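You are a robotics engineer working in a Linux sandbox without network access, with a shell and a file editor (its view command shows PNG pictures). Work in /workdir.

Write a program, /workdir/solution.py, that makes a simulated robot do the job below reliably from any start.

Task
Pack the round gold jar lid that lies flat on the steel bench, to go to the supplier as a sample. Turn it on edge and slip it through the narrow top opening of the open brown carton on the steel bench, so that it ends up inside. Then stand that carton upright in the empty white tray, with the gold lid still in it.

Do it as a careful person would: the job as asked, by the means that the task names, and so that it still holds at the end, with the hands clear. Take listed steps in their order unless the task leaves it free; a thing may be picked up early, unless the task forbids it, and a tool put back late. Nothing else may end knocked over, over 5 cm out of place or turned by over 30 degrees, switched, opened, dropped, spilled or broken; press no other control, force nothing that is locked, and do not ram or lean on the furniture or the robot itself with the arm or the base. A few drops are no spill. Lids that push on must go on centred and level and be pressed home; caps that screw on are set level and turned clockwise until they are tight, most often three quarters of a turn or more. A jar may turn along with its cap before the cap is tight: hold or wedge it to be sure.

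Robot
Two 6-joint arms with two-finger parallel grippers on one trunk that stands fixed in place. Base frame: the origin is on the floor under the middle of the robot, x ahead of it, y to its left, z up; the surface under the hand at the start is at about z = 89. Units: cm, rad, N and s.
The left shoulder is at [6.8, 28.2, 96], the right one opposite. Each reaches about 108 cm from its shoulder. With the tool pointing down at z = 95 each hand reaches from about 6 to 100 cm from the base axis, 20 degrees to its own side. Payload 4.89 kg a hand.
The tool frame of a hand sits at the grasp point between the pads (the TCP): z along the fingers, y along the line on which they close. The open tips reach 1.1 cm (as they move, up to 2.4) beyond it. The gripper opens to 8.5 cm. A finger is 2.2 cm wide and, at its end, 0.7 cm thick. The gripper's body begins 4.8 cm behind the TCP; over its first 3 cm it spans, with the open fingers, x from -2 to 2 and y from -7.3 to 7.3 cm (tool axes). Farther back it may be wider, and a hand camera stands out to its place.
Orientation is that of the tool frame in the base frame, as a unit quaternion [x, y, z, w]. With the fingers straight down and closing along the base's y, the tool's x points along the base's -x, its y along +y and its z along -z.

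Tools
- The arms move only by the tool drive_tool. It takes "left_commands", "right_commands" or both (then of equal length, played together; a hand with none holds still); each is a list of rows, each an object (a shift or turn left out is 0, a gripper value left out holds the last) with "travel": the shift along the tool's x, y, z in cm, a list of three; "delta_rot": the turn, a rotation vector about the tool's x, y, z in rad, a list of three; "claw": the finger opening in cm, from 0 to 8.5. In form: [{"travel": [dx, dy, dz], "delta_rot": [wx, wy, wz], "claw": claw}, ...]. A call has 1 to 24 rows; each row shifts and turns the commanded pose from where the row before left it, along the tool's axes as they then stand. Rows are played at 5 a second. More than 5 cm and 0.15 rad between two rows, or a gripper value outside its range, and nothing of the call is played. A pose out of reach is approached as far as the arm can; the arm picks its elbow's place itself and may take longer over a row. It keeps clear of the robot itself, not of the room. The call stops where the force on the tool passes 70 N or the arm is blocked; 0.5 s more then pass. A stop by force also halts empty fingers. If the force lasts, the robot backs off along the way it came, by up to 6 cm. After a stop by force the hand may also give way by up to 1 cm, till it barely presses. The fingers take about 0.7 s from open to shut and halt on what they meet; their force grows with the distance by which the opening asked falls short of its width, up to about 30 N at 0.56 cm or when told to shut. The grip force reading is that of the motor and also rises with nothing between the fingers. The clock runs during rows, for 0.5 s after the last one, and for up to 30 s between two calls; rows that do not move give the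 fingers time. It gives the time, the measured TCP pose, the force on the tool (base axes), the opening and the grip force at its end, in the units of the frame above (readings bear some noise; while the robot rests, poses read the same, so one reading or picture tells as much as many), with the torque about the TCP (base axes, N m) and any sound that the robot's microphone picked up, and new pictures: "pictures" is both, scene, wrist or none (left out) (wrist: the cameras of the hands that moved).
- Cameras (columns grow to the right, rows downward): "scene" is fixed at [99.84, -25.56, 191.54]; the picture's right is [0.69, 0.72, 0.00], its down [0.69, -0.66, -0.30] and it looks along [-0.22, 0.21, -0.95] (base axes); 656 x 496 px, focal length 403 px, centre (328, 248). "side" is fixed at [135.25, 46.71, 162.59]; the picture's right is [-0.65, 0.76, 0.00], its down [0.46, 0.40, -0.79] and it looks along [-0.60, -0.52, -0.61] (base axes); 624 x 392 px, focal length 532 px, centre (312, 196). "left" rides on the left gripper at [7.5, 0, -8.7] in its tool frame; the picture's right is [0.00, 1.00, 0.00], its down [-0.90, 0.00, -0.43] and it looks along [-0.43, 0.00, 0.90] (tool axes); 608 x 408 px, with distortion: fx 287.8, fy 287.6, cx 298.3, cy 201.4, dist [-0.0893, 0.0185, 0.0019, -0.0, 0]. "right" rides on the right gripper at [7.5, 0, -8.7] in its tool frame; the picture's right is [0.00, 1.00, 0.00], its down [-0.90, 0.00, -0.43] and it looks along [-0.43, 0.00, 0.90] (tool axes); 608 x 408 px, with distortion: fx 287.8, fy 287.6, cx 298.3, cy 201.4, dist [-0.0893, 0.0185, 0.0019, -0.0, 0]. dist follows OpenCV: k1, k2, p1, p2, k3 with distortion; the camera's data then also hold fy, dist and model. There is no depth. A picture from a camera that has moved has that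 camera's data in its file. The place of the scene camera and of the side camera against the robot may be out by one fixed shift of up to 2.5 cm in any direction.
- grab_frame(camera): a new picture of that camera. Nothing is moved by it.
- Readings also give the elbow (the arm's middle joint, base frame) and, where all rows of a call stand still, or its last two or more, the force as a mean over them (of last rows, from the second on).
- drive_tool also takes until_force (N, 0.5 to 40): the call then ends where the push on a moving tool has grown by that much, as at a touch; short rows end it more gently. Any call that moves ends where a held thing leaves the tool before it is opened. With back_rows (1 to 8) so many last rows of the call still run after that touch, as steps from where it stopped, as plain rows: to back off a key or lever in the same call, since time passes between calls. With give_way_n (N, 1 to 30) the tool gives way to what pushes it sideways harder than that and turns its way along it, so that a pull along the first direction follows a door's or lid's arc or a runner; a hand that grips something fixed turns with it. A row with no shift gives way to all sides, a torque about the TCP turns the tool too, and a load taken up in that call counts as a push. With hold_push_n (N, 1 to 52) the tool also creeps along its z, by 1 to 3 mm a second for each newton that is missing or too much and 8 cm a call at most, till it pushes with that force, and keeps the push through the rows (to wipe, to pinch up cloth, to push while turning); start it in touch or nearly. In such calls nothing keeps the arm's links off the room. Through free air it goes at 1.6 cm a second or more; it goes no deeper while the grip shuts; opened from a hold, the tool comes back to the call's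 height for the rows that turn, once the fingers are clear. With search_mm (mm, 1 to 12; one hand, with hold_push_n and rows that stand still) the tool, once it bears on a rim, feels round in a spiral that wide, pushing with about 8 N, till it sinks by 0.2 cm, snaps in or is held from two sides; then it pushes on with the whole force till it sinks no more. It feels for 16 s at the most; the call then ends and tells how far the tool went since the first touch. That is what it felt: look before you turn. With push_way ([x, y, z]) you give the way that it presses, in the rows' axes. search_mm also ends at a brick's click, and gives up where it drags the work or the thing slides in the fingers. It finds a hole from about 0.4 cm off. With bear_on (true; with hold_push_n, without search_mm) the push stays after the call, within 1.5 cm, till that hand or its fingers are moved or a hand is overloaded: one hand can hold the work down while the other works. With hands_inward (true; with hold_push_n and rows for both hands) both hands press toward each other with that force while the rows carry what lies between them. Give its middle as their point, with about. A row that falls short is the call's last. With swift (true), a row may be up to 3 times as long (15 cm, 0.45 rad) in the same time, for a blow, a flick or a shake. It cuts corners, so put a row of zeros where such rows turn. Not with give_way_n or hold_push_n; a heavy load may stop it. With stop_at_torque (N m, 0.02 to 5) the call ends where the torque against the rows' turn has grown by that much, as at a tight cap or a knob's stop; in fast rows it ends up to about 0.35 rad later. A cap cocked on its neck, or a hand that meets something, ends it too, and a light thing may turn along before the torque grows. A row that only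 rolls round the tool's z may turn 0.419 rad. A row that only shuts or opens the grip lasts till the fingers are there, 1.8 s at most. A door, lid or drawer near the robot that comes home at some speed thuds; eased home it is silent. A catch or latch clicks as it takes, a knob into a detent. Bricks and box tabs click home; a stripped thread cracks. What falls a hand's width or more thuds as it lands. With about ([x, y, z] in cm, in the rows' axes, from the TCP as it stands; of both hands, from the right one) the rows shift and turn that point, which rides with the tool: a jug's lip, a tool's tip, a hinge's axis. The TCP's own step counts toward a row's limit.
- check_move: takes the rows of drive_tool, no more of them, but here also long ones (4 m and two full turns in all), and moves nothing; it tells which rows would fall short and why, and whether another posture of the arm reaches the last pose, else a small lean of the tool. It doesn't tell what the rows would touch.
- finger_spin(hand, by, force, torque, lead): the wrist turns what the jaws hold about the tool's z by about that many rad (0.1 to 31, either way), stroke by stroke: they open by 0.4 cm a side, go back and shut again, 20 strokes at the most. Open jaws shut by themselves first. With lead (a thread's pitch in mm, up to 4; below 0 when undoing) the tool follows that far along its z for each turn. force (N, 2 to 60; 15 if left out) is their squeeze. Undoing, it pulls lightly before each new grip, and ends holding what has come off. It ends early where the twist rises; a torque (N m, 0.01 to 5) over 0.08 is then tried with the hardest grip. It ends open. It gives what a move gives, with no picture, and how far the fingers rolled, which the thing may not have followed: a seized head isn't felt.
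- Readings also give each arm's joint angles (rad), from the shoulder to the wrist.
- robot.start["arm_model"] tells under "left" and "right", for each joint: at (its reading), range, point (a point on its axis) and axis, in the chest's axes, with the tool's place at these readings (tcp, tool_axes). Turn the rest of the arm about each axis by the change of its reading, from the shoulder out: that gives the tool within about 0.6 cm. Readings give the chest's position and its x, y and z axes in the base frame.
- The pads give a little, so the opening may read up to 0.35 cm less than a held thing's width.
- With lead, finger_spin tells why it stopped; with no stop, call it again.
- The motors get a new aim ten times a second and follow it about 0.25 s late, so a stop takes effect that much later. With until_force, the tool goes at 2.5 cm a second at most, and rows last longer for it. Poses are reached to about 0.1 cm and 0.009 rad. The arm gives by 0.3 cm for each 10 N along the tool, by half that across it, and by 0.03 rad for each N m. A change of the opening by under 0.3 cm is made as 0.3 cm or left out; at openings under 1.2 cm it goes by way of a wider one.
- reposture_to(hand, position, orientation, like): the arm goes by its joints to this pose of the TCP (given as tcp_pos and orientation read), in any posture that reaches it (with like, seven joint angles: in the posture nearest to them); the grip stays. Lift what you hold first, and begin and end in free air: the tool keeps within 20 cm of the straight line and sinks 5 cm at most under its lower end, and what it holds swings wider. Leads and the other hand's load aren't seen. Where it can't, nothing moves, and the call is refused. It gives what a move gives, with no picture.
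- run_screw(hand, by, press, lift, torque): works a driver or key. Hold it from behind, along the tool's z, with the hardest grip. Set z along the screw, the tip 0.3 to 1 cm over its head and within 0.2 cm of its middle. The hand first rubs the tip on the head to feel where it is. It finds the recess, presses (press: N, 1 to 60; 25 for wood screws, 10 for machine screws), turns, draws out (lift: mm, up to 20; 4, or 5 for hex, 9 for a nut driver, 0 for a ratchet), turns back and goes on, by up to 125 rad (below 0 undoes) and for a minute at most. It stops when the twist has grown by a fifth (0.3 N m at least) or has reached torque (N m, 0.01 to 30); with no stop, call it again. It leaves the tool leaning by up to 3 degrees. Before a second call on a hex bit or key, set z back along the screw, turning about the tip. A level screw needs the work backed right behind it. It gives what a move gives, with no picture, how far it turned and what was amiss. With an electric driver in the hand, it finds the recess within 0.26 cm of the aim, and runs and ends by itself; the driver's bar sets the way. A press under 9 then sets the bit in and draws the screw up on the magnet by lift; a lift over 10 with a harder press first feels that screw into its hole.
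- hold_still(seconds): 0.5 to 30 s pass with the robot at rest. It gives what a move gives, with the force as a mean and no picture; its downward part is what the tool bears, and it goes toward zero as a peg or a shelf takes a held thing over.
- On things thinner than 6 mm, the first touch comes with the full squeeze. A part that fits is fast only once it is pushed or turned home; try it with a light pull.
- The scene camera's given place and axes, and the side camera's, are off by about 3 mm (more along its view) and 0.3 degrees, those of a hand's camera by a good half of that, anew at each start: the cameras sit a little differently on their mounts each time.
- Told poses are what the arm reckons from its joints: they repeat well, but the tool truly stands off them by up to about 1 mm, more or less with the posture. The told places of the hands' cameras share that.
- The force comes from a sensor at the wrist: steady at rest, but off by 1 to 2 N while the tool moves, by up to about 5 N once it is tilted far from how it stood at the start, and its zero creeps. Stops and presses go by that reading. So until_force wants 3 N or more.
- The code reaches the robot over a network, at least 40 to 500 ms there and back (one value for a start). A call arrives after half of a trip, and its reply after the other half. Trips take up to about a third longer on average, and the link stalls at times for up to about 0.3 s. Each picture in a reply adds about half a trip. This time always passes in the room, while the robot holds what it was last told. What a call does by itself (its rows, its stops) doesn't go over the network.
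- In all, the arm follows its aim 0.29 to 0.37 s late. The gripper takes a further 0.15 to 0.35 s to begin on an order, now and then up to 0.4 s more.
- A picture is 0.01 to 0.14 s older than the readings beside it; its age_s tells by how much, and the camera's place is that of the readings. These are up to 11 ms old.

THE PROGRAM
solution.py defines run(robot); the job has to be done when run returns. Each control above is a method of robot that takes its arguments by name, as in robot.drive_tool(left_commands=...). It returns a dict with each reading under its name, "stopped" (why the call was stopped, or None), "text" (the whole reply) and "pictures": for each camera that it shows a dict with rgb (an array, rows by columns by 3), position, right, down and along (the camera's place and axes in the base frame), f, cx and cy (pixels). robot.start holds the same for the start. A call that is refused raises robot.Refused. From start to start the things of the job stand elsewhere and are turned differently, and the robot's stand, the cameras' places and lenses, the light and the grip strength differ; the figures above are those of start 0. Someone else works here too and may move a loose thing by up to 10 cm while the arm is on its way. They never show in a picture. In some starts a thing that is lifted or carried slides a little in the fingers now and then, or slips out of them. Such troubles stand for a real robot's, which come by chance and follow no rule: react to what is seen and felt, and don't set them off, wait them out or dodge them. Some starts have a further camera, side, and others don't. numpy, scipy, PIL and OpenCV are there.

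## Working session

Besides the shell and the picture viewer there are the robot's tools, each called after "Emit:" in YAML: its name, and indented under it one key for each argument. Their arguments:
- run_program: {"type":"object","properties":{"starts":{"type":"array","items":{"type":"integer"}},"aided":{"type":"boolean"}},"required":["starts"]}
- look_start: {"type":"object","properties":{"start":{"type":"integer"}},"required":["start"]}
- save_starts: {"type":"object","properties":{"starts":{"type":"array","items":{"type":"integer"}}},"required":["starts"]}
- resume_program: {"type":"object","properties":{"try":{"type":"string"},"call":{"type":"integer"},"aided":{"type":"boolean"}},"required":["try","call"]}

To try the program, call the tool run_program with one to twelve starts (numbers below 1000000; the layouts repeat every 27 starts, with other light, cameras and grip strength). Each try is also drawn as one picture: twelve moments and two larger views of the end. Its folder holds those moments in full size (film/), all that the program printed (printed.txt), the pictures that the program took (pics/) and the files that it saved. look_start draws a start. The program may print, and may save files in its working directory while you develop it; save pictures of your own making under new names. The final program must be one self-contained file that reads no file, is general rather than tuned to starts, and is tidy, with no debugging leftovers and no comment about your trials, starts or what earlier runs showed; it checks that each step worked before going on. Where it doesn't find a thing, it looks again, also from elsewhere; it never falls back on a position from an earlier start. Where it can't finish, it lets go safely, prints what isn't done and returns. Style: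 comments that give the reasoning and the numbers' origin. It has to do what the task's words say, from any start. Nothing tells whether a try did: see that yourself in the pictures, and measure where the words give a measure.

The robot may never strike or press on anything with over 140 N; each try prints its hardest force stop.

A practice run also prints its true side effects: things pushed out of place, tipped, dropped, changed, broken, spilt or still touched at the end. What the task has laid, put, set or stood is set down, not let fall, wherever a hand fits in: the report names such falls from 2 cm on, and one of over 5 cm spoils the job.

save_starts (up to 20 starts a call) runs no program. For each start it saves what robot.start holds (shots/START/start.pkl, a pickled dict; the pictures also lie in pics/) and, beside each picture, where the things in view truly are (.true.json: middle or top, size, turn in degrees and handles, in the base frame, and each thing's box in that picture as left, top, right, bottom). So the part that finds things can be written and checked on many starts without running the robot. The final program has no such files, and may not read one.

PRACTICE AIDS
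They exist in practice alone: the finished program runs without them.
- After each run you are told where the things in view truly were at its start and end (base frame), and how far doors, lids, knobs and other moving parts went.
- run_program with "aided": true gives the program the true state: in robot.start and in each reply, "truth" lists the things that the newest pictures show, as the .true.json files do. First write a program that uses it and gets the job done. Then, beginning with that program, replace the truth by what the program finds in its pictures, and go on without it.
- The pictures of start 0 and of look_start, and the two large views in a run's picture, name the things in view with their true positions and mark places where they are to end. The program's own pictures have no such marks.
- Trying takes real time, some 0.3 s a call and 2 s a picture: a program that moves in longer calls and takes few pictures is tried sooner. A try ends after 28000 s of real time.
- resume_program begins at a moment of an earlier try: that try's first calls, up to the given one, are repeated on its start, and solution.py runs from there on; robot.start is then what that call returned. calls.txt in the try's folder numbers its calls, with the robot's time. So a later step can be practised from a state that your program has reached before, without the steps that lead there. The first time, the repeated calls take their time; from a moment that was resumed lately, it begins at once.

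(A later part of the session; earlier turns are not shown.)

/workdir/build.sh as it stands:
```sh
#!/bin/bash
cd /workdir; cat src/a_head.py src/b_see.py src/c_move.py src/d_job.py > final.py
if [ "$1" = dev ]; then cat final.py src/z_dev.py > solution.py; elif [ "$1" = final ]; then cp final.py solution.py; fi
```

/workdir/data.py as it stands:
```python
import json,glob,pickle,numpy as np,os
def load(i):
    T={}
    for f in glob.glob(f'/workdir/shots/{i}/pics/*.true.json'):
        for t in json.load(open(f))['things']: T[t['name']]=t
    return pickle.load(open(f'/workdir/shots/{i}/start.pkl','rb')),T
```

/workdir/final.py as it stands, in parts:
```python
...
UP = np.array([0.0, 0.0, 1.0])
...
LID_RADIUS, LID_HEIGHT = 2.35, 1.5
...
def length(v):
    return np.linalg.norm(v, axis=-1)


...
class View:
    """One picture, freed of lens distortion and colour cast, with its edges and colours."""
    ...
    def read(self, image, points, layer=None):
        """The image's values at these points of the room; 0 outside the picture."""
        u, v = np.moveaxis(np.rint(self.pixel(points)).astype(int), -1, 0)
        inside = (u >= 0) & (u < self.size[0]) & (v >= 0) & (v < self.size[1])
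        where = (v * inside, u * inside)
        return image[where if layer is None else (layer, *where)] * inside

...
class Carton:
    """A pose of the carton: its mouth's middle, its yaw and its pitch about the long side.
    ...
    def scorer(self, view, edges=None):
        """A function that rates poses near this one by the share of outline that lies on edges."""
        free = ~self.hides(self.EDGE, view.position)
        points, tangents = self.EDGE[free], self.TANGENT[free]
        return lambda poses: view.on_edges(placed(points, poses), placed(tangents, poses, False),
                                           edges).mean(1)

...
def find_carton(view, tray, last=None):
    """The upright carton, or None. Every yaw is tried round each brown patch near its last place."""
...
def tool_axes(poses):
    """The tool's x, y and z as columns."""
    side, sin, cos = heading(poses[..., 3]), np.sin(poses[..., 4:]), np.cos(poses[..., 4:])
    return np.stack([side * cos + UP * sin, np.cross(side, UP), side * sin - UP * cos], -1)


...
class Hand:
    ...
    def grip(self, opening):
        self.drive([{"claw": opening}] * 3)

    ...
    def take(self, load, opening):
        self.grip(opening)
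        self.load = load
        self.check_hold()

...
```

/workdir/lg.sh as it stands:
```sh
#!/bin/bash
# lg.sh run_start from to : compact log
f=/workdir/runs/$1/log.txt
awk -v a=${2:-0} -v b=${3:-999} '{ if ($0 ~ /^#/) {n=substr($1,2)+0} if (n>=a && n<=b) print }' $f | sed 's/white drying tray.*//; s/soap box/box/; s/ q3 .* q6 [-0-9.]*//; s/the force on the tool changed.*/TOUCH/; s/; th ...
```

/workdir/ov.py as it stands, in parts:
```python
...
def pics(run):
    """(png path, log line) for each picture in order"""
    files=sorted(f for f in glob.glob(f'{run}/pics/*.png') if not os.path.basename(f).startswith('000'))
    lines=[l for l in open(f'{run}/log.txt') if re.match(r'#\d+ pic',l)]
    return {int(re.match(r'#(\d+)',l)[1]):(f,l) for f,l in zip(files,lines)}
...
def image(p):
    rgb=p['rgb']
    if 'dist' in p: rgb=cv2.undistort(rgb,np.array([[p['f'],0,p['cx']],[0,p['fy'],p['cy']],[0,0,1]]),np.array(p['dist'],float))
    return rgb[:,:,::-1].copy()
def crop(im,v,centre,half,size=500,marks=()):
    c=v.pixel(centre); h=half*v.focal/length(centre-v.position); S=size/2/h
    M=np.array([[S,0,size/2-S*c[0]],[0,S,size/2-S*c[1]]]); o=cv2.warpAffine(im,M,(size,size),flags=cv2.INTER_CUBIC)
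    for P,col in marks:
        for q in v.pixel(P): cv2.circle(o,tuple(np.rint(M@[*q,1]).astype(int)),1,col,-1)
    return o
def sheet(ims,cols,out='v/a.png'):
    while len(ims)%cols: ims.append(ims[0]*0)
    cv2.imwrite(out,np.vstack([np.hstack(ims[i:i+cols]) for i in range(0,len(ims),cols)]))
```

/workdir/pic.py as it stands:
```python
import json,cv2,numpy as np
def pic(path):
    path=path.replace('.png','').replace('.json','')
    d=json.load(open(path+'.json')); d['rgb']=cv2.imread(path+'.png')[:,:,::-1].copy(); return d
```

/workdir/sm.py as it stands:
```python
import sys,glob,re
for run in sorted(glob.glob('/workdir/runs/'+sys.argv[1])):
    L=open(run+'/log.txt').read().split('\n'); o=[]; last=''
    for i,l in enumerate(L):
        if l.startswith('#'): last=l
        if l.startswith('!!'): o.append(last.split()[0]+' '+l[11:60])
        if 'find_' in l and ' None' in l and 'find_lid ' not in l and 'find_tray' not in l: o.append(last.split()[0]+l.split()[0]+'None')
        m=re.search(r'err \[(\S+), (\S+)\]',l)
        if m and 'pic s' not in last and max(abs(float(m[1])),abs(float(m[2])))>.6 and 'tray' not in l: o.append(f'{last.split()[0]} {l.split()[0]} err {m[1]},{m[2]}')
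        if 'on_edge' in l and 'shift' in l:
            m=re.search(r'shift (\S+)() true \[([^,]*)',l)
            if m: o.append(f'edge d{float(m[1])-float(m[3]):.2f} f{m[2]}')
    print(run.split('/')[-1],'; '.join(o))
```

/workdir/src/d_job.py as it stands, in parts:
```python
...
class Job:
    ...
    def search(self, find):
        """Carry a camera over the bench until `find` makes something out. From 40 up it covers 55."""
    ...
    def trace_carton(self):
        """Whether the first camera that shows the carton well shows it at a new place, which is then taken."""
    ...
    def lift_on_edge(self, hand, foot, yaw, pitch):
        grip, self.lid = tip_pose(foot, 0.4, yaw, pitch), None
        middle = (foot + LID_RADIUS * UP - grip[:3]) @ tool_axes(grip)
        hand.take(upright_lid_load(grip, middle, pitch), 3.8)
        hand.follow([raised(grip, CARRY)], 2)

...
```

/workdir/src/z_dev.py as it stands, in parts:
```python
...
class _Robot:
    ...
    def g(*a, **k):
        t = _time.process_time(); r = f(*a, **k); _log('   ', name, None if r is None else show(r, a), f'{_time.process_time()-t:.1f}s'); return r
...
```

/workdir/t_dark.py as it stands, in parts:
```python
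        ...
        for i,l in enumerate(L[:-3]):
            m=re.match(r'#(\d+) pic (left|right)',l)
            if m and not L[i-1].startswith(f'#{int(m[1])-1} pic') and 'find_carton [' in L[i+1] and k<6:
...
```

Emit:
run_program:
  starts: [328,329,330,331,332,333,338,345,350,351,354,357]

```text
start 328: the program ran to its end; ended at 188 s after 97 calls; force stops 0; side effects: none; picture: runs/024_start328/film.png
truly, at the start (base frame, cm): lid middle [73.3, 15.0, 89.7], turned -90.0 degrees; box top [77.4, -7.8, 89.4], turned 41.0 degrees; soap box middle [77.4, -7.8, 94.0], turned 41.0 degrees; white drying tray top [91.0, -35.8, 89.4], turned 5.0 degrees; soap box flap middle [75.1, -5.2, 100.7], turned to 135.0 degrees (shut 0.0, open 135.0); batch card middle [64.0, -41.0, 89.0], turned -87.0 degrees
truly, at the end (base frame, cm): lid middle [88.4, -36.0, 92.2], turned 40.0 degrees; box top [87.6, -36.1, 89.8], turned 41.0 degrees; soap box middle [87.6, -36.1, 94.4], turned 41.0 degrees; white drying tray top [91.0, -35.8, 89.4], turned 5.0 degrees; batch card middle [64.0, -41.0, 89.0], turned -87.0 degrees; soap box flap middle [85.4, -33.5, 101.1], turned to 135.0 degrees (shut 0.0, open 135.0)
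truly, parts that move: soap box flap turns from 0 (shut) to 135 (open) degrees: 135 at the start, 135 to 135 on the way, 135 at the end; eleventh wire peg turns from 0 (shut) to 360 (open) degrees: -0 at the start, -0 to -0 on the way, -0 at the end; soap cutter handle turns from 0 (shut) to 74 (open) degrees: 74 at the start, 74 to 74 on the way, 74 at the end; tenth wire peg turns from 0 (shut) to 360 (open) degrees: -0 at the start, -0 to -0 on the way, -0 at the end; ninth wire peg turns from 0 (shut) to 360 (open) degrees: 0 at the start, 0 to 0 on the way, 0 at the end; eighth wire peg turns from 0 (shut) to 360 (open) degrees: -0 at the start, -0 to -0 on the way, -0 at the end; seventh wire peg turns from 0 (shut) to 360 (open) degrees: -0 at the start, -0 to -0 on the way, -0 at the end
Setback: the lid has turned between the fingers
Done: the lid is in the carton, which stands in the tray.

start 329: the program ran to its end; ended at 132 s after 57 calls; force stops 0; side effects: none; picture: runs/024_start329/film.png
truly, at the start (base frame, cm): lid middle [70.0, 27.3, 89.7], turned -90.0 degrees; box top [63.3, 7.8, 89.4], turned 20.0 degrees; soap box middle [63.3, 7.8, 94.0], turned 20.0 degrees; white drying tray top [89.7, -22.7, 89.4], turned 173.0 degrees; soap box flap middle [62.1, 11.0, 100.7], turned to 135.0 degrees (shut 0.0, open 135.0); batch card middle [64.0, -36.0, 89.0], turned -87.0 degrees
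truly, at the end (base frame, cm): lid middle [87.7, -22.4, 92.2], turned -159.0 degrees; box top [86.9, -22.6, 89.8], turned 21.0 degrees; soap box middle [86.9, -22.6, 94.4], turned 21.0 degrees; white drying tray top [89.7, -22.7, 89.4], turned 173.0 degrees; batch card middle [64.0, -36.0, 89.0], turned -87.0 degrees
truly, parts that move: soap box flap turns from 0 (shut) to 135 (open) degrees: 135 at the start, 135 to 135 on the way, 135 at the end; eleventh wire peg turns from 0 (shut) to 360 (open) degrees: -0 at the start, -0 to -0 on the way, -0 at the end; tenth wire peg turns from 0 (shut) to 360 (open) degrees: -0 at the start, -0 to -0 on the way, -0 at the end; soap cutter handle turns from 0 (shut) to 74 (open) degrees: 74 at the start, 74 to 74 on the way, 74 at the end; ninth wire peg turns from 0 (shut) to 360 (open) degrees: 0 at the start, 0 to 0 on the way, 0 at the end; eighth wire peg turns from 0 (shut) to 360 (open) degrees: -0 at the start, -0 to -0 on the way, -0 at the end; seventh wire peg turns from 0 (shut) to 360 (open) degrees: -0 at the start, -0 to -0 on the way, -0 at the end; sixth wire peg turns from 0 (shut) to 360 (open) degrees: 0 at the start, 0 to 0 on the way, 0 at the end
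Done: the lid is in the carton, which stands in the tray.

start 330: the program ran to its end; ended at 105 s after 60 calls; force stops 0; side effects: none; picture: runs/024_start330/film.png
truly, at the start (base frame, cm): lid middle [66.2, 20.0, 89.7], turned -90.0 degrees; box top [72.2, 11.3, 89.4], turned 57.0 degrees; soap box middle [72.2, 11.3, 94.0], turned 57.0 degrees; white drying tray top [91.9, -22.0, 89.4], turned 81.0 degrees; soap box flap middle [69.3, 13.2, 100.7], turned to 135.0 degrees (shut 0.0, open 135.0); batch card middle [64.0, -36.0, 89.0], turned -87.0 degrees
truly, at the end (base frame, cm): soap box middle [88.4, -25.1, 94.4], turned 56.0 degrees; white drying tray top [91.9, -22.0, 89.4], turned 81.0 degrees; batch card middle [64.0, -36.0, 89.0], turned -87.0 degrees
truly, parts that move: soap box flap turns from 0 (shut) to 135 (open) degrees: 135 at the start, 135 to 135 on the way, 135 at the end; eleventh wire peg turns from 0 (shut) to 360 (open) degrees: -0 at the start, -0 to -0 on the way, -0 at the end; tenth wire peg turns from 0 (shut) to 360 (open) degrees: -0 at the start, -0 to -0 on the way, -0 at the end; soap cutter handle turns from 0 (shut) to 74 (open) degrees: 74 at the start, 74 to 74 on the way, 74 at the end; ninth wire peg turns from 0 (shut) to 360 (open) degrees: 0 at the start, 0 to 0 on the way, 0 at the end; eighth wire peg turns from 0 (shut) to 360 (open) degrees: -0 at the start, -0 to -0 on the way, -0 at the end; seventh wire peg turns from 0 (shut) to 360 (open) degrees: -0 at the start, -0 to -0 on the way, -0 at the end
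Done: the lid is in the carton, which stands in the tray.

start 331: the program ran to its end; ended at 103 s after 57 calls; force stops 0; side effects: none; picture: runs/024_start331/film.png
truly, at the start (base frame, cm): lid middle [71.2, 20.0, 89.7], turned -90.0 degrees; box top [65.1, -3.2, 89.4], turned -89.0 degrees; soap box middle [65.1, -3.2, 94.0], turned -89.0 degrees; white drying tray top [91.7, -21.5, 89.4], turned 122.0 degrees; soap box flap middle [68.6, -3.1, 100.7], turned to 135.0 degrees (shut 0.0, open 135.0); batch card middle [69.0, -36.0, 89.0], turned -87.0 degrees
truly, at the end (base frame, cm): box top [90.4, -19.0, 89.8], turned -88.0 degrees; soap box middle [90.4, -19.0, 94.4], turned -88.0 degrees; white drying tray top [91.7, -21.5, 89.4], turned 122.0 degrees; batch card middle [69.0, -36.0, 89.0], turned -87.0 degrees
truly, parts that move: soap box flap turns from 0 (shut) to 135 (open) degrees: 135 at the start, 135 to 135 on the way, 135 at the end; soap cutter handle turns from 0 (shut) to 74 (open) degrees: 74 at the start, 74 to 74 on the way, 74 at the end; eleventh wire peg turns from 0 (shut) to 360 (open) degrees: -0 at the start, -0 to -0 on the way, -0 at the end; tenth wire peg turns from 0 (shut) to 360 (open) degrees: -0 at the start, -0 to -0 on the way, -0 at the end; ninth wire peg turns from 0 (shut) to 360 (open) degrees: 0 at the start, 0 to 0 on the way, 0 at the end
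Done: the lid is in the carton, which stands in the tray.

start 332: the program ran to its end; ended at 116 s after 56 calls; force stops 0; side effects: none; picture: runs/024_start332/film.png
truly, at the start (base frame, cm): lid middle [65.0, 25.8, 89.7], turned -90.0 degrees; box top [48.6, 1.9, 89.4], turned 101.0 degrees; soap box middle [48.6, 1.9, 94.0], turned 101.0 degrees; white drying tray top [73.0, -6.6, 89.4], turned 141.0 degrees; soap box flap middle [45.2, 1.2, 100.7], turned to 135.0 degrees (shut 0.0, open 135.0); soap cutter handle middle [91.4, 50.0, 104.9], turned to 74.0 degrees (shut 0.0, open 74.0); drying tray middle [73.0, -6.6, 90.1], turned 141.0 degrees; batch card middle [59.0, -36.0, 89.0], turned -87.0 degrees; tenth wire peg middle [99.1, 38.0, 113.8], turned to -0.0 degrees (shut 0.0, open 360.0); eleventh wire peg middle [99.1, 35.2, 113.8], turned to -0.0 degrees (shut 0.0, open 360.0); ninth wire peg middle [99.1, 40.9, 113.8], turned to 0.0 degrees (shut 0.0, open 360.0); eighth wire peg middle [99.1, 43.7, 113.8], turned to -0.0 degrees (shut 0.0, open 360.0); seventh wire peg middle [99.1, 46.6, 113.8], turned to -0.0 degrees (shut 0.0, open 360.0)
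truly, at the end (base frame, cm): box top [70.3, -5.2, 89.8], turned 101.0 degrees; soap box middle [70.3, -5.2, 94.4], turned 101.0 degrees; white drying tray top [73.0, -6.6, 89.4], turned 141.0 degrees; batch card middle [59.0, -36.0, 89.0], turned -87.0 degrees; soap cutter handle middle [91.4, 50.0, 104.9], turned to 74.0 degrees (shut 0.0, open 74.0)
truly, parts that move: soap box flap turns from 0 (shut) to 135 (open) degrees: 135 at the start, 135 to 135 on the way, 135 at the end; soap cutter handle turns from 0 (shut) to 74 (open) degrees: 74 at the start, 74 to 74 on the way, 74 at the end; tenth wire peg turns from 0 (shut) to 360 (open) degrees: -0 at the start, -0 to -0 on the way, -0 at the end; eleventh wire peg turns from 0 (shut) to 360 (open) degrees: -0 at the start, -0 to -0 on the way, -0 at the end; ninth wire peg turns from 0 (shut) to 360 (open) degrees: 0 at the start, 0 to 0 on the way, 0 at the end; eighth wire peg turns from 0 (shut) to 360 (open) degrees: -0 at the start, -0 to -0 on the way, -0 at the end; seventh wire peg turns from 0 (shut) to 360 (open) degrees: -0 at the start, -0 to -0 on the way, -0 at the end; fifth wire peg turns from 0 (shut) to 360 (open) degrees: 0 at the start, 0 to 0 on the way, 0 at the end
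Done: the lid is in the carton, which stands in the tray.

start 333: the program ran to its end; ended at 103 s after 59 calls; force stops 0; side effects: none; picture: runs/024_start333/film.png
truly, at the start (base frame, cm): lid middle [72.8, 25.0, 89.7], turned -90.0 degrees; box top [71.2, -5.6, 89.4], turned 134.0 degrees; soap box middle [71.2, -5.6, 94.0], turned 134.0 degrees; white drying tray top [100.4, -31.2, 89.4], turned 0.0 degrees; soap box flap middle [68.7, -8.0, 100.7], turned to 135.0 degrees (shut 0.0, open 135.0); batch card middle [64.0, -31.0, 89.0], turned -87.0 degrees
truly, at the end (base frame, cm): lid middle [97.1, -33.4, 92.2], turned 113.0 degrees; box top [96.7, -32.9, 89.8], turned -66.0 degrees; soap box middle [96.7, -32.9, 94.4], turned -66.0 degrees; white drying tray top [100.4, -31.2, 89.4], turned 0.0 degrees; batch card middle [64.0, -31.0, 89.0], turned -87.0 degrees
truly, parts that move: soap box flap turns from 0 (shut) to 135 (open) degrees: 135 at the start, 135 to 135 on the way, 135 at the end; soap cutter handle turns from 0 (shut) to 74 (open) degrees: 74 at the start, 74 to 74 on the way, 74 at the end; eleventh wire peg turns from 0 (shut) to 360 (open) degrees: -0 at the start, -0 to -0 on the way, -0 at the end; tenth wire peg turns from 0 (shut) to 360 (open) degrees: -0 at the start, -0 to -0 on the way, -0 at the end; ninth wire peg turns from 0 (shut) to 360 (open) degrees: 0 at the start, 0 to 0 on the way, 0 at the end; eighth wire peg turns from 0 (shut) to 360 (open) degrees: -0 at the start, -0 to -0 on the way, -0 at the end; fifth wire peg turns from 0 (shut) to 360 (open) degrees: 0 at the start, 0 to 0 on the way, 0 at the end
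Done: the lid is in the carton, which stands in the tray.

start 338: the program ran to its end; ended at 97 s after 55 calls; force stops 0; side effects: none; picture: runs/024_start338/film.png
truly, at the start (base frame, cm): lid middle [67.9, 20.0, 89.7], turned -90.0 degrees; box top [48.9, 19.3, 89.4], turned 108.0 degrees; soap box middle [48.9, 19.3, 94.0], turned 108.0 degrees; white drying tray top [68.3, -9.3, 89.4], turned -129.0 degrees; soap box flap middle [45.6, 18.2, 100.7], turned to 135.0 degrees (shut 0.0, open 135.0); soap cutter handle middle [91.5, 50.0, 104.9], turned to 74.0 degrees (shut 0.0, open 74.0); eleventh wire peg middle [99.1, 35.1, 113.8], turned to -0.0 degrees (shut 0.0, open 360.0); tenth wire peg middle [99.1, 38.0, 113.8], turned to -0.0 degrees (shut 0.0, open 360.0); ninth wire peg middle [99.1, 40.9, 113.8], turned to 0.0 degrees (shut 0.0, open 360.0); eighth wire peg middle [99.1, 43.7, 113.8], turned to -0.0 degrees (shut 0.0, open 360.0); seventh wire peg middle [99.1, 46.6, 113.8], turned to -0.0 degrees (shut 0.0, open 360.0); drying tray middle [68.3, -9.3, 90.1], turned -129.0 degrees; sixth wire peg middle [99.1, 49.4, 113.8], turned to 0.0 degrees (shut 0.0, open 360.0); fifth wire peg middle [99.1, 52.3, 113.8], turned to 0.0 degrees (shut 0.0, open 360.0)
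truly, at the end (base frame, cm): lid middle [70.1, -7.7, 92.2], turned 109.0 degrees; box top [70.7, -7.0, 89.8], turned 109.0 degrees; soap box middle [70.7, -7.0, 94.4], turned 109.0 degrees; white drying tray top [68.3, -9.3, 89.4], turned -129.0 degrees; batch card middle [59.0, -36.0, 89.0], turned -87.0 degrees; soap cutter handle middle [91.5, 50.0, 104.9], turned to 74.0 degrees (shut 0.0, open 74.0)
truly, parts that move: soap box flap turns from 0 (shut) to 135 (open) degrees: 135 at the start, 135 to 135 on the way, 135 at the end; soap cutter handle turns from 0 (shut) to 74 (open) degrees: 74 at the start, 74 to 74 on the way, 74 at the end; eleventh wire peg turns from 0 (shut) to 360 (open) degrees: -0 at the start, -0 to -0 on the way, -0 at the end; tenth wire peg turns from 0 (shut) to 360 (open) degrees: -0 at the start, -0 to -0 on the way, -0 at the end; ninth wire peg turns from 0 (shut) to 360 (open) degrees: 0 at the start, 0 to 0 on the way, 0 at the end; eighth wire peg turns from 0 (shut) to 360 (open) degrees: -0 at the start, -0 to -0 on the way, -0 at the end; seventh wire peg turns from 0 (shut) to 360 (open) degrees: -0 at the start, -0 to -0 on the way, -0 at the end; sixth wire peg turns from 0 (shut) to 360 (open) degrees: 0 at the start, 0 to 0 on the way, 0 at the end
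Done: the lid is in the carton, which stands in the tray.

start 345: the program ran to its end; ended at 163 s after 71 calls; force stops 0; side effects: none; picture: runs/024_start345/film.png
truly, at the start (base frame, cm): lid middle [75.0, 23.3, 89.7], turned -90.0 degrees; box top [66.7, 27.7, 89.4], turned -175.0 degrees; soap box middle [66.7, 27.7, 94.0], turned -175.0 degrees; white drying tray top [83.2, -2.7, 89.4], turned 53.0 degrees; soap box flap middle [67.0, 24.2, 100.7], turned to 135.0 degrees (shut 0.0, open 135.0); batch card middle [69.0, -36.0, 89.0], turned -87.0 degrees; drying tray middle [83.2, -2.7, 90.1], turned 53.0 degrees
truly, at the end (base frame, cm): lid middle [81.8, -6.3, 92.1], turned -176.0 degrees; box top [80.7, -6.3, 89.8], turned -176.0 degrees; soap box middle [80.7, -6.3, 94.4], turned -176.0 degrees; white drying tray top [83.2, -2.7, 89.4], turned 53.0 degrees; batch card middle [69.0, -36.0, 89.0], turned -87.0 degrees
truly, parts that move: soap box flap turns from 0 (shut) to 135 (open) degrees: 135 at the start, 135 to 135 on the way, 135 at the end; eleventh wire peg turns from 0 (shut) to 360 (open) degrees: -0 at the start, -0 to -0 on the way, -0 at the end; soap cutter handle turns from 0 (shut) to 74 (open) degrees: 74 at the start, 74 to 74 on the way, 74 at the end; tenth wire peg turns from 0 (shut) to 360 (open) degrees: -0 at the start, -0 to -0 on the way, -0 at the end; ninth wire peg turns from 0 (shut) to 360 (open) degrees: 0 at the start, 0 to 0 on the way, 0 at the end; eighth wire peg turns from 0 (shut) to 360 (open) degrees: -0 at the start, -0 to -0 on the way, -0 at the end; seventh wire peg turns from 0 (shut) to 360 (open) degrees: -0 at the start, -0 to -0 on the way, -0 at the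 end; sixth wire peg turns from 0 (shut) to 360 (open) degrees: 0 at the start, 0 to 0 on the way, 0 at the end
Done: the lid is in the carton, which stands in the tray.

start 350: the program ran to its end; ended at 141 s after 72 calls; force stops 0; side effects: none; picture: runs/024_start350/film.png
truly, at the start (base frame, cm): lid middle [74.3, 15.0, 89.7], turned -90.0 degrees; box top [67.9, -15.6, 89.4], turned 138.0 degrees; soap box middle [67.9, -15.6, 94.0], turned 138.0 degrees; white drying tray top [98.5, -38.0, 89.4], turned -89.0 degrees; batch card middle [64.0, -41.0, 89.0], turned -87.0 degrees; soap box flap middle [65.6, -18.2, 100.7], turned to 135.0 degrees (shut 0.0, open 135.0)
truly, at the end (base frame, cm): box top [98.4, -35.2, 89.8], turned -142.0 degrees; soap box middle [98.4, -35.2, 94.4], turned -142.0 degrees; white drying tray top [98.5, -38.0, 89.4], turned -89.0 degrees; batch card middle [64.0, -41.0, 89.0], turned -87.0 degrees
truly, parts that move: soap box flap turns from 0 (shut) to 135 (open) degrees: 135 at the start, 135 to 135 on the way, 135 at the end; eleventh wire peg turns from 0 (shut) to 360 (open) degrees: -0 at the start, -0 to -0 on the way, -0 at the end; tenth wire peg turns from 0 (shut) to 360 (open) degrees: -0 at the start, -0 to -0 on the way, -0 at the end; soap cutter handle turns from 0 (shut) to 74 (open) degrees: 74 at the start, 74 to 74 on the way, 74 at the end; ninth wire peg turns from 0 (shut) to 360 (open) degrees: 0 at the start, 0 to 0 on the way, 0 at the end; eighth wire peg turns from 0 (shut) to 360 (open) degrees: -0 at the start, -0 to -0 on the way, -0 at the end; seventh wire peg turns from 0 (shut) to 360 (open) degrees: -0 at the start, -0 to -0 on the way, -0 at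 the end
Done: the lid is in the carton, which stands in the tray.

start 351: the program ran to its end; ended at 130 s after 71 calls; force stops 0; side effects: none; picture: runs/024_start351/film.png
truly, at the start (base frame, cm): lid middle [78.9, 20.0, 89.7], turned -90.0 degrees; box top [84.3, 10.1, 89.4], turned 89.0 degrees; soap box middle [84.3, 10.1, 94.0], turned 89.0 degrees; white drying tray top [96.0, -18.8, 89.4], turned -19.0 degrees; soap box flap middle [80.8, 10.1, 100.7], turned to 135.0 degrees (shut 0.0, open 135.0); batch card middle [69.0, -36.0, 89.0], turned -87.0 degrees
truly, at the end (base frame, cm): lid middle [88.4, -11.4, 92.2], turned -141.0 degrees; box top [88.0, -10.9, 89.8], turned -141.0 degrees; soap box middle [88.0, -10.9, 94.4], turned -141.0 degrees; white drying tray top [96.0, -18.8, 89.4], turned -19.0 degrees; batch card middle [69.0, -36.0, 89.0], turned -87.0 degrees
truly, parts that move: soap box flap turns from 0 (shut) to 135 (open) degrees: 135 at the start, 135 to 135 on the way, 135 at the end; eleventh wire peg turns from 0 (shut) to 360 (open) degrees: -0 at the start, -0 to -0 on the way, -0 at the end; tenth wire peg turns from 0 (shut) to 360 (open) degrees: -0 at the start, -0 to -0 on the way, -0 at the end; soap cutter handle turns from 0 (shut) to 74 (open) degrees: 74 at the start, 74 to 74 on the way, 74 at the end
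Done: the lid is in the carton, which stands in the tray.

start 354: the program ran to its end; ended at 126 s after 63 calls; force stops 0; side effects: none; picture: runs/024_start354/film.png
truly, at the start (base frame, cm): lid middle [78.2, 25.0, 89.7], turned -90.0 degrees; box top [62.1, 6.0, 89.4], turned -122.0 degrees; soap box middle [62.1, 6.0, 94.0], turned -122.0 degrees; white drying tray top [96.6, -27.7, 89.4], turned -41.0 degrees; soap box flap middle [65.1, 4.2, 100.7], turned to 135.0 degrees (shut 0.0, open 135.0); batch card middle [69.0, -31.0, 89.0], turned -87.0 degrees
truly, at the end (base frame, cm): lid middle [93.0, -25.8, 92.1], turned 59.0 degrees; box top [93.9, -26.0, 89.8], turned -121.0 degrees; soap box middle [93.9, -26.0, 94.4], turned -121.0 degrees; white drying tray top [96.6, -27.7, 89.4], turned -41.0 degrees; batch card middle [69.0, -31.0, 89.0], turned -87.0 degrees
truly, parts that move: soap box flap turns from 0 (shut) to 135 (open) degrees: 135 at the start, 135 to 135 on the way, 135 at the end; soap cutter handle turns from 0 (shut) to 74 (open) degrees: 74 at the start, 74 to 74 on the way, 74 at the end
Done: the lid is in the carton, which stands in the tray.

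start 357: the program ran to its end; ended at 119 s after 60 calls; force stops 0; side effects: none; picture: runs/024_start357/film.png
truly, at the start (base frame, cm): lid middle [66.2, 20.0, 89.7], turned -90.0 degrees; box top [72.2, 11.3, 89.4], turned 57.0 degrees; soap box middle [72.2, 11.3, 94.0], turned 57.0 degrees; white drying tray top [91.9, -22.0, 89.4], turned 81.0 degrees; soap box flap middle [69.3, 13.2, 100.7], turned to 135.0 degrees (shut 0.0, open 135.0); batch card middle [64.0, -36.0, 89.0], turned -87.0 degrees
truly, at the end (base frame, cm): lid middle [87.2, -28.6, 92.1], turned -128.0 degrees; soap box middle [88.3, -28.1, 94.4], turned 56.0 degrees; white drying tray top [91.9, -22.0, 89.4], turned 81.0 degrees; batch card middle [64.0, -36.0, 89.0], turned -87.0 degrees
truly, parts that move: soap box flap turns from 0 (shut) to 135 (open) degrees: 135 at the start, 135 to 135 on the way, 135 at the end; eleventh wire peg turns from 0 (shut) to 360 (open) degrees: -0 at the start, -0 to -0 on the way, -0 at the end; tenth wire peg turns from 0 (shut) to 360 (open) degrees: -0 at the start, -0 to -0 on the way, -0 at the end; soap cutter handle turns from 0 (shut) to 74 (open) degrees: 74 at the start, 74 to 74 on the way, 74 at the end; ninth wire peg turns from 0 (shut) to 360 (open) degrees: 0 at the start, 0 to 0 on the way, 0 at the end
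Done: the lid is in the carton, which stands in the tray.
```

```bash
cd /workdir && cat > t_last.py <<'EOF'
# the last look into the carton of each run, from the pictures alone (works for the clean build too)
from ov import *
ims=[]
for run in sorted(glob.glob('runs/'+sys.argv[1])):
    fs=sorted(f for f in glob.glob(run+'/pics/*.png') if re.search('left|right',f))
    for f in fs[::-1]:
        p=pic(f)
        if abs(p['position'][2]-118.4)<1 and p['along'][2]<-.9: break
    v=View(p); m=np.array([*p['position'][:2],99.4]); im=crop(image(p),v,m,9,220)
    im=np.clip(255*(im/255.)**.7,0,255).astype(np.uint8); cv2.putText(im,run.split('start')[1]+' '+os.path.basename(f)[:3]+'/'+os.path.basename(fs[-1])[:3],(5,18),0,.55,(0,255,0),2); ims.append(im)
sheet(ims,6)
EOF
python3 t_last.py '024*'; python3 t_ev.py '024*' | cut -c1-150; python3 sm.py '024*' | cut -c1-150 | grep -v '[0-9] $'; for r in runs/024*; do grep -A1 'pic \(left\|right\)' $r/log.txt | grep -o ' f0\.[0-9]*' | sort | head -1; done | paste -sd' '
```

```text
024_328 low o4.68 g40 | DEEP o4.75 g34 moved[0.08, 0.15, 0.62]-63 | low o4.73 g33 | DEEP o4.68 g40
024_329 low o4.71 g20 | DEEP o4.67 g24>o4.64 g25
024_330 low o4.67 g31 | DEEP o4.67 g25
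024_331 low o4.67 g22 | DEEP o4.67 g19
024_332 low o4.72 g41 | DEEP o4.67 g42
024_333 low o4.68 g23 | DEEP o4.68 g23
024_338 low o4.68 g27 | DEEP o4.68 g27
024_345 low o4.72 g39 | DEEP o4.67 g40
024_350 top o4.71 g30 | low o4.67 g29 | DEEP o4.67 g24
024_351 low o4.72 g30 | DEEP o4.69 g30
024_354 low o4.72 g29 | DEEP o4.67 g30>o4.72 g30 moved[-0.12, 0.05, 2.4]-0 moved[-0.15, 0.05, 2.43]-1 moved[-0.13, 0.08, 2.4]-1 moved[-0.12, 0.07, 2.3
024_357 low o4.73 g36 | DEEP o4.63 g29
024_start328 #30 the lid has turned between the fingers; #31find_cartonNone; #73find_held_lidNone
024_start330 #60find_standing_lidNone; #60find_standing_lidNone; #60find_standing_lidNone; #60find_standing_lidNone
024_start331 #57find_standing_lidNone; #57find_standing_lidNone; #57find_standing_lidNone; #57find_standing_lidNone
024_start332 #56find_standing_lidNone; #56find_standing_lidNone; #56find_standing_lidNone; #56find_standing_lidNone
024_start350 #72find_standing_lidNone; #72find_standing_lidNone; #72find_standing_lidNone; #72find_standing_lidNone
024_start351 #34find_held_lidNone
024_start354 #63find_standing_lidNone; #63find_standing_lidNone; #63find_standing_lidNone; #63find_standing_lidNone
024_start357 #60find_standing_lidNone; #60find_standing_lidNone; #60find_standing_lidNone
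 f0.31  f0.45  f0.63  f0.63  f0.49  f0.60  f0.65  f0.58  f0.56  f0.60  f0.59  f0.54
```

View /workdir/v/a.png

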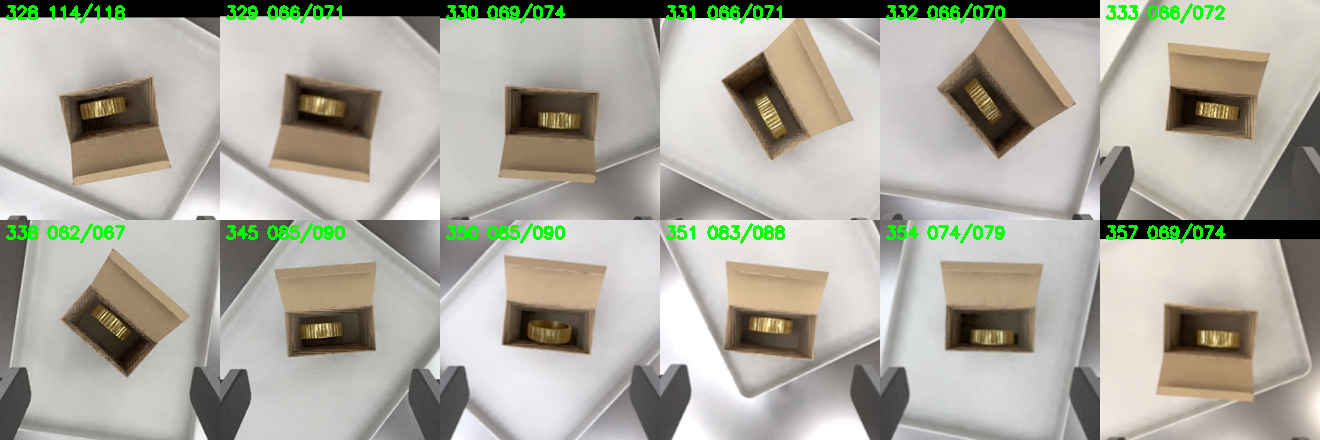

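```bash
cd /workdir && python3 - <<'EOF'
import glob,re,numpy as np
for run in sorted(glob.glob('runs/0[12][0-9]_*')):
    try: L=open(run+'/log.txt').read().split('\n')
    except: continue
    if int(run[5:8])<15 or run[5:] in ('020_start323','022_start22'): continue
    last=None; out=[]; ph=''; tl=None
    for l in L:
        if l.startswith('>>'): ph=' '.join(l.split()[1:4])
        if l.startswith('!!') or (l.startswith('#') and re.search(r' g[1-9]\d',l)): last=None
        m=re.search(r'find_lid (\[.*?\])',l)
        if m:
            p=np.array(eval(m[1]))
            if last is not None and np.linalg.norm(p-last)>3.4 and 'lid' in ph: out.append(f'lid [{ph}] {np.linalg.norm(p-last):.1f}')
            last=p
        m=re.search(r'find_tray (\[.*?\])',l)
        if m:
            p=np.array(eval(m[1]))
            if tl is not None and np.linalg.norm(p-tl)>3.4: out.append(f'tray [{ph}] {np.linalg.norm(p-tl):.1f}')
            tl=p
    if out: print(run[5:],int(run.split('start')[1])%27,out[:3])
EOF
sed -n '/^    # The whole/,$p' src/d_job.py
```

```text
    # The whole

    def check_packed(self):
        """Whether the lid is in the carton. If it is not, it is known afterwards where it lies."""
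        self.packed = self.lid_shows_in_carton()
        if not self.packed:
            if self.lid is None:
                self.survey()
            if self.lid is None:
                self.search(self.spot_lid)
            if self.lid is None:
                raise Setback("the lid is not to be seen")
            self.ground = np.vstack([self.ground, self.lid])
        return self.packed

    def work(self):
        """Do step after step, each chosen by a look into the carton, until none is left."""
        for _ in range(7):
            if self.check_packed():
                if self.in_tray():
                    return
                self.step(self.tray_plans(self.carton), 8.5, partial(self.move_carton, self.tray_plans),
                          self.carton_shifts(self.tray_plans))
            elif self.lid_on_top():
                self.step([], None, None, self.lid_shifts())
            elif self.lid_yaw is not None:
                self.step(self.standing_plans(self.carton), LID_OPENING, self.pack_standing_lid,
                          self.carton_shifts(self.standing_plans))
            else:
                carton_shifts = self.carton_shifts(partial(self.lid_plans, self.lid))
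                self.step(self.lid_plans(self.lid, self.carton), LID_OPENING, self.pack_flat_lid,
                          itertools.chain(self.lid_shifts(), carton_shifts))
        raise Setback("the steps do not lead to the end")


def run(robot):
    job = Job(robot)
    while job.setbacks < 14:
        try:
            job.clear_hands()
            job.survey()
            job.work()
            job.survey()
            if not job.in_tray():
                raise Setback("the carton is not in the tray")
            print("Done: the lid is in the carton, which stands in the tray.")
            return
        except (Setback, robot.Refused) as trouble:
            job.setbacks += 1
            print("Setback:", trouble)
    try:
        job.clear_hands()
        for hand in job.hands:
            job.park(hand)
    except (Setback, robot.Refused) as trouble:
        print("The hands could not be cleared:", trouble)
    print("Not done:", "" if job.packed else "the lid is not in the carton, and",
          "the carton does not stand in the tray.")
```

```bash
cd /workdir && python3 - <<'EOF'
import glob,re,numpy as np
from data import load
T={i:load(i)[1] for i in range(27)}; n=0
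for run in sorted(glob.glob('runs/0[012][0-9]_*')):
    try: L=open(run+'/log.txt').read()
    except: continue
    if run[5:8] in ('021','023'): continue
    t=T[int(run.split('start')[1])%27]; out=[]; n+=1
    pre=re.split(r' g[1-9]\d',L)[0]     # up to the first grip
    for f,name,key in (('find_lid','lid','centre'),('find_carton','soap box','centre'),('find_tray','white drying tray','top')):
        ms=re.findall(f+r' (\[.*?\])',pre if f!='find_tray' else L)
        if ms and name in t:
            d=np.linalg.norm(np.subtract(eval(ms[-1])[:2],t[name][key][:2]))
            if d>3: out.append(f'{name} {d:.1f}')
    if out: print(run[5:],out)
print(n,'runs')
EOF
```

```text
110 runs
```

```bash
cd /workdir && cat src/y_shake.py; ./lg.sh 012_start221 70 82 | cut -c1-140 | head -20; ./lg.sh 018_start311 30 40 | cut -c1-140 | grep -v pic
```

```text
# ================= development only: wrong beliefs, as if things had been moved
_rng = np.random.default_rng(); _done = set()
def _shift(r=9.5): return r * heading(_rng.uniform(0, 2 * np.pi))
def _once(name, change):
    f = getattr(Job, name)
    def g(s, *a, **k):
        if name not in _done:
            _done.add(name); _log('@@ shake before', name); change(s)
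        return f(s, *a, **k)
    setattr(Job, name, g)
def _lid(s): s.lid = s.lid + _shift()
def _carton(s): s.carton = Carton(s.carton.pose + (*_shift(), _rng.uniform(-.5, .5), 0))
def _tray(s):
    d = (*_shift(), _rng.uniform(-.2, .2), 0); s.tray = Tray(s.tray.pose + d); s.tray_in_scene = Tray(s.tray_in_scene.pose + d)
def _lid_ok(s):
    l = s.lid
    for _ in range(10):
        s.lid = l + _shift()
        if s.lid_plans(s.lid, s.carton): return
    s.lid = l
_once('take_flat_lid', _lid_ok); _once('put_lid_in', _carton); _once('lid_shows_in_carton', _carton)
_once('move_carton', _carton if _rng.random() < .5 else _tray)
#70 t155.2 left n18 p[70.72, 23.92, 91.63] o4.67 g29.1 F[0.0, -0.3, 0.5]  stopped in row 17 (left hand): TOUCH
#71 t157.3 left n3 p[70.72, 23.91, 91.63] o8.51 g0.0 F[-0.2, -0.3, 0.3]   
#72 t158.8 left n3 p[70.72, 23.91, 91.62] o8.51 g0.0 F[0.0, -0.2, -0.1]   
#73 t160.5 left n4 p[70.73, 23.93, 98.62] o8.51 g0.1 F[-0.1, 0.2, -0.2]   
#74 t165.4 left n20 p[53.91, 44.82, 127.99] o8.51 g0.1 F[0.7, 0.3, -0.5]   
#75 pic scene
#76 pic right
#77 pic left
#78 pic side
    find_cutter (10973, [78.0, -1.0, 90.0], [115.0, 79.0, 128.0])
    find_tray [90.4, -23.9, 91.1] y173 f0.73 
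    find_tray [89.7, -22.8, 91.1] y174 f0.71 
    find_carton [60.53, 11.02, 99.0] y106 f0.48 b0.65 gold 0.00 
    find_lid [71.1, 25.05, 89.0] 
>> look into the carton 77 ('left', 'ease 3.5')
#79 t173.7 left n10 p[66.39, 9.36, 108.27] o8.51 g0.1 F[0.1, -0.1, -0.3]   
#80 pic left
    find_carton None
>> look into the carton 77 ('left', 'ease 3.5')
#81 t176.7 left n5 p[63.53, 11.87, 106.95] o8.51 g0.1 F[0.3, -0.7, -1.1]   
    find_carton [48.95, 19.19, 99.0] y109 f0.60 gold 16.10 
#31 t52.2 left n7 p[48.92, 19.23, 101.38] o4.64 g35.7 F[0.4, -0.3, 1.5]   
    find_carton [48.02, 18.85, 99.0] y109 f0.49 gold 15.85 
#33 t54.6 left n4 p[48.97, 19.25, 109.26] o4.64 g34.3 F[0.4, 0.3, -0.3]   
>> put the lid in 2 ('left', 'side 1.0', 'pitch 0.0', 'ease 3.5')
#34 t55.5 left n1 p[48.0, 18.92, 108.36] o4.64 g34.4 F[0.0, 0.1, 0.4]   
    find_carton [48.47, 19.05, 99.0] y109 f0.41 gold 12.88 
#36 t57.5 left n2 p[48.47, 18.95, 104.28] o4.64 g33.8 F[-0.2, -0.1, 1.1]   
    find_carton [48.47, 18.97, 99.0] y108 f0.41 gold 17.16 
#38 t60.0 left n6 p[48.47, 18.95, 101.33] o4.64 g33.9 F[0.3, 0.2, 1.5]   
    find_carton [45.08, 17.87, 99.0] y-72 f0.35 gold 3.95 
#40 t62.6 left n5 p[48.41, 18.97, 109.35] o4.64 g34.1 F[0.0, 0.5, -0.1]   
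>> put the lid in 2 ('left', 'side -1.0', 'pitch 0.0', 'ease 3.5')
```

```bash
cd /workdir && python3 - <<'EOF'
def sub(path, old, new):
    s=open(path).read(); assert s.count(old)==1,(path,old,s.count(old)); open(path,'w').write(s.replace(old,new))
sub('src/d_job.py','''        middle = (foot + LID_RADIUS * UP - grip[:3]) @ tool_axes(grip)
        hand.take(upright''','''        middle = (foot + LID_RADIUS * UP - grip[:3]) @ tool_axes(grip)
        self.trace_carton()     # the way there is low, so it must not lead through a carton that has been moved
        hand.take(upright''')
EOF
./build.sh dev; cat > t_tr.py <<'EOF'
# false alarms of trace_carton: every fixed-camera picture taken with an arm out, carton at its first place
from ov import *
from data import load
import multiprocessing as mp
def one(a):
    f,pose,tag=a; v=View(pic(f)); last=Carton(pose); c=find_carton(v,None,last)
    if c is None: return tag,0,0
    return tag,float(c.scorer(v)(c.pose[None])[0]),float(length(c.mouth-last.mouth))
if __name__=='__main__':
    J=[]
    for run in sorted(glob.glob('runs/0[12][0-9]_*')):
        if not os.path.exists(run+'/log.txt') or int(run[5:8]) not in (18,19,20,22,24) or run[5:] in ('020_start203','020_start323','022_start10','022_start22'): continue
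        t=load(int(run.split('start')[1])%27)[1]['soap box']; pose=[*t['centre'][:2],99,np.radians(t['yaw']),0]
        L=open(run+'/log.txt').read().split('\n'); P=pics(run)
        for i,l in enumerate(L[:-3]):
            if 'carry the carton' in l: break
            m=re.match(r'#(\d+) pic scene',l)
            if m and 'find_carton' in L[i+1]: J.append((P[int(m[1])][0],pose,f'{run[5:]}#{m[1]}'))
    R=mp.Pool(4).map(one,J); print(len(R),'pictures; well seen',sum(r[1]>.42 for r in R),'largest offset among these',round(max(r[2] for r in R if r[1]>.42),1))
    print([(r[0],round(r[1],2),round(r[2],1)) for r in R if r[2]>3])
EOF
python3 t_tr.py; sed -i "s/^_once('take_flat_lid', _lid_ok); _once('put_lid_in', _carton)/_once('take_flat_lid', _lid_ok); _once('put_lid_in' if _rng.random() < .6 else 'lift_on_edge', _carton)/" src/y_shake.py; cat final.py src/z_dev.py src/y_shake.py > solution.py
```

```text
155 pictures; well seen 132 largest offset among these 4.2
[('022_start15#35', 0.35, 4.7), ('022_start19#33', 0.46, 4.2), ('022_start323#47', 0.35, 4.7), ('022_start323#48', 0.34, 4.7), ('022_start323#64', 0.31, 4.7), ('022_start323#65', 0.31, 4.7), ('022_start323#81', 0.29, 4.7), ('022_start323#82', 0.35, 4.7), ('022_start323#98', 0.3, 4.7), ('022_start323#99', 0.31, 4.7)]
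```

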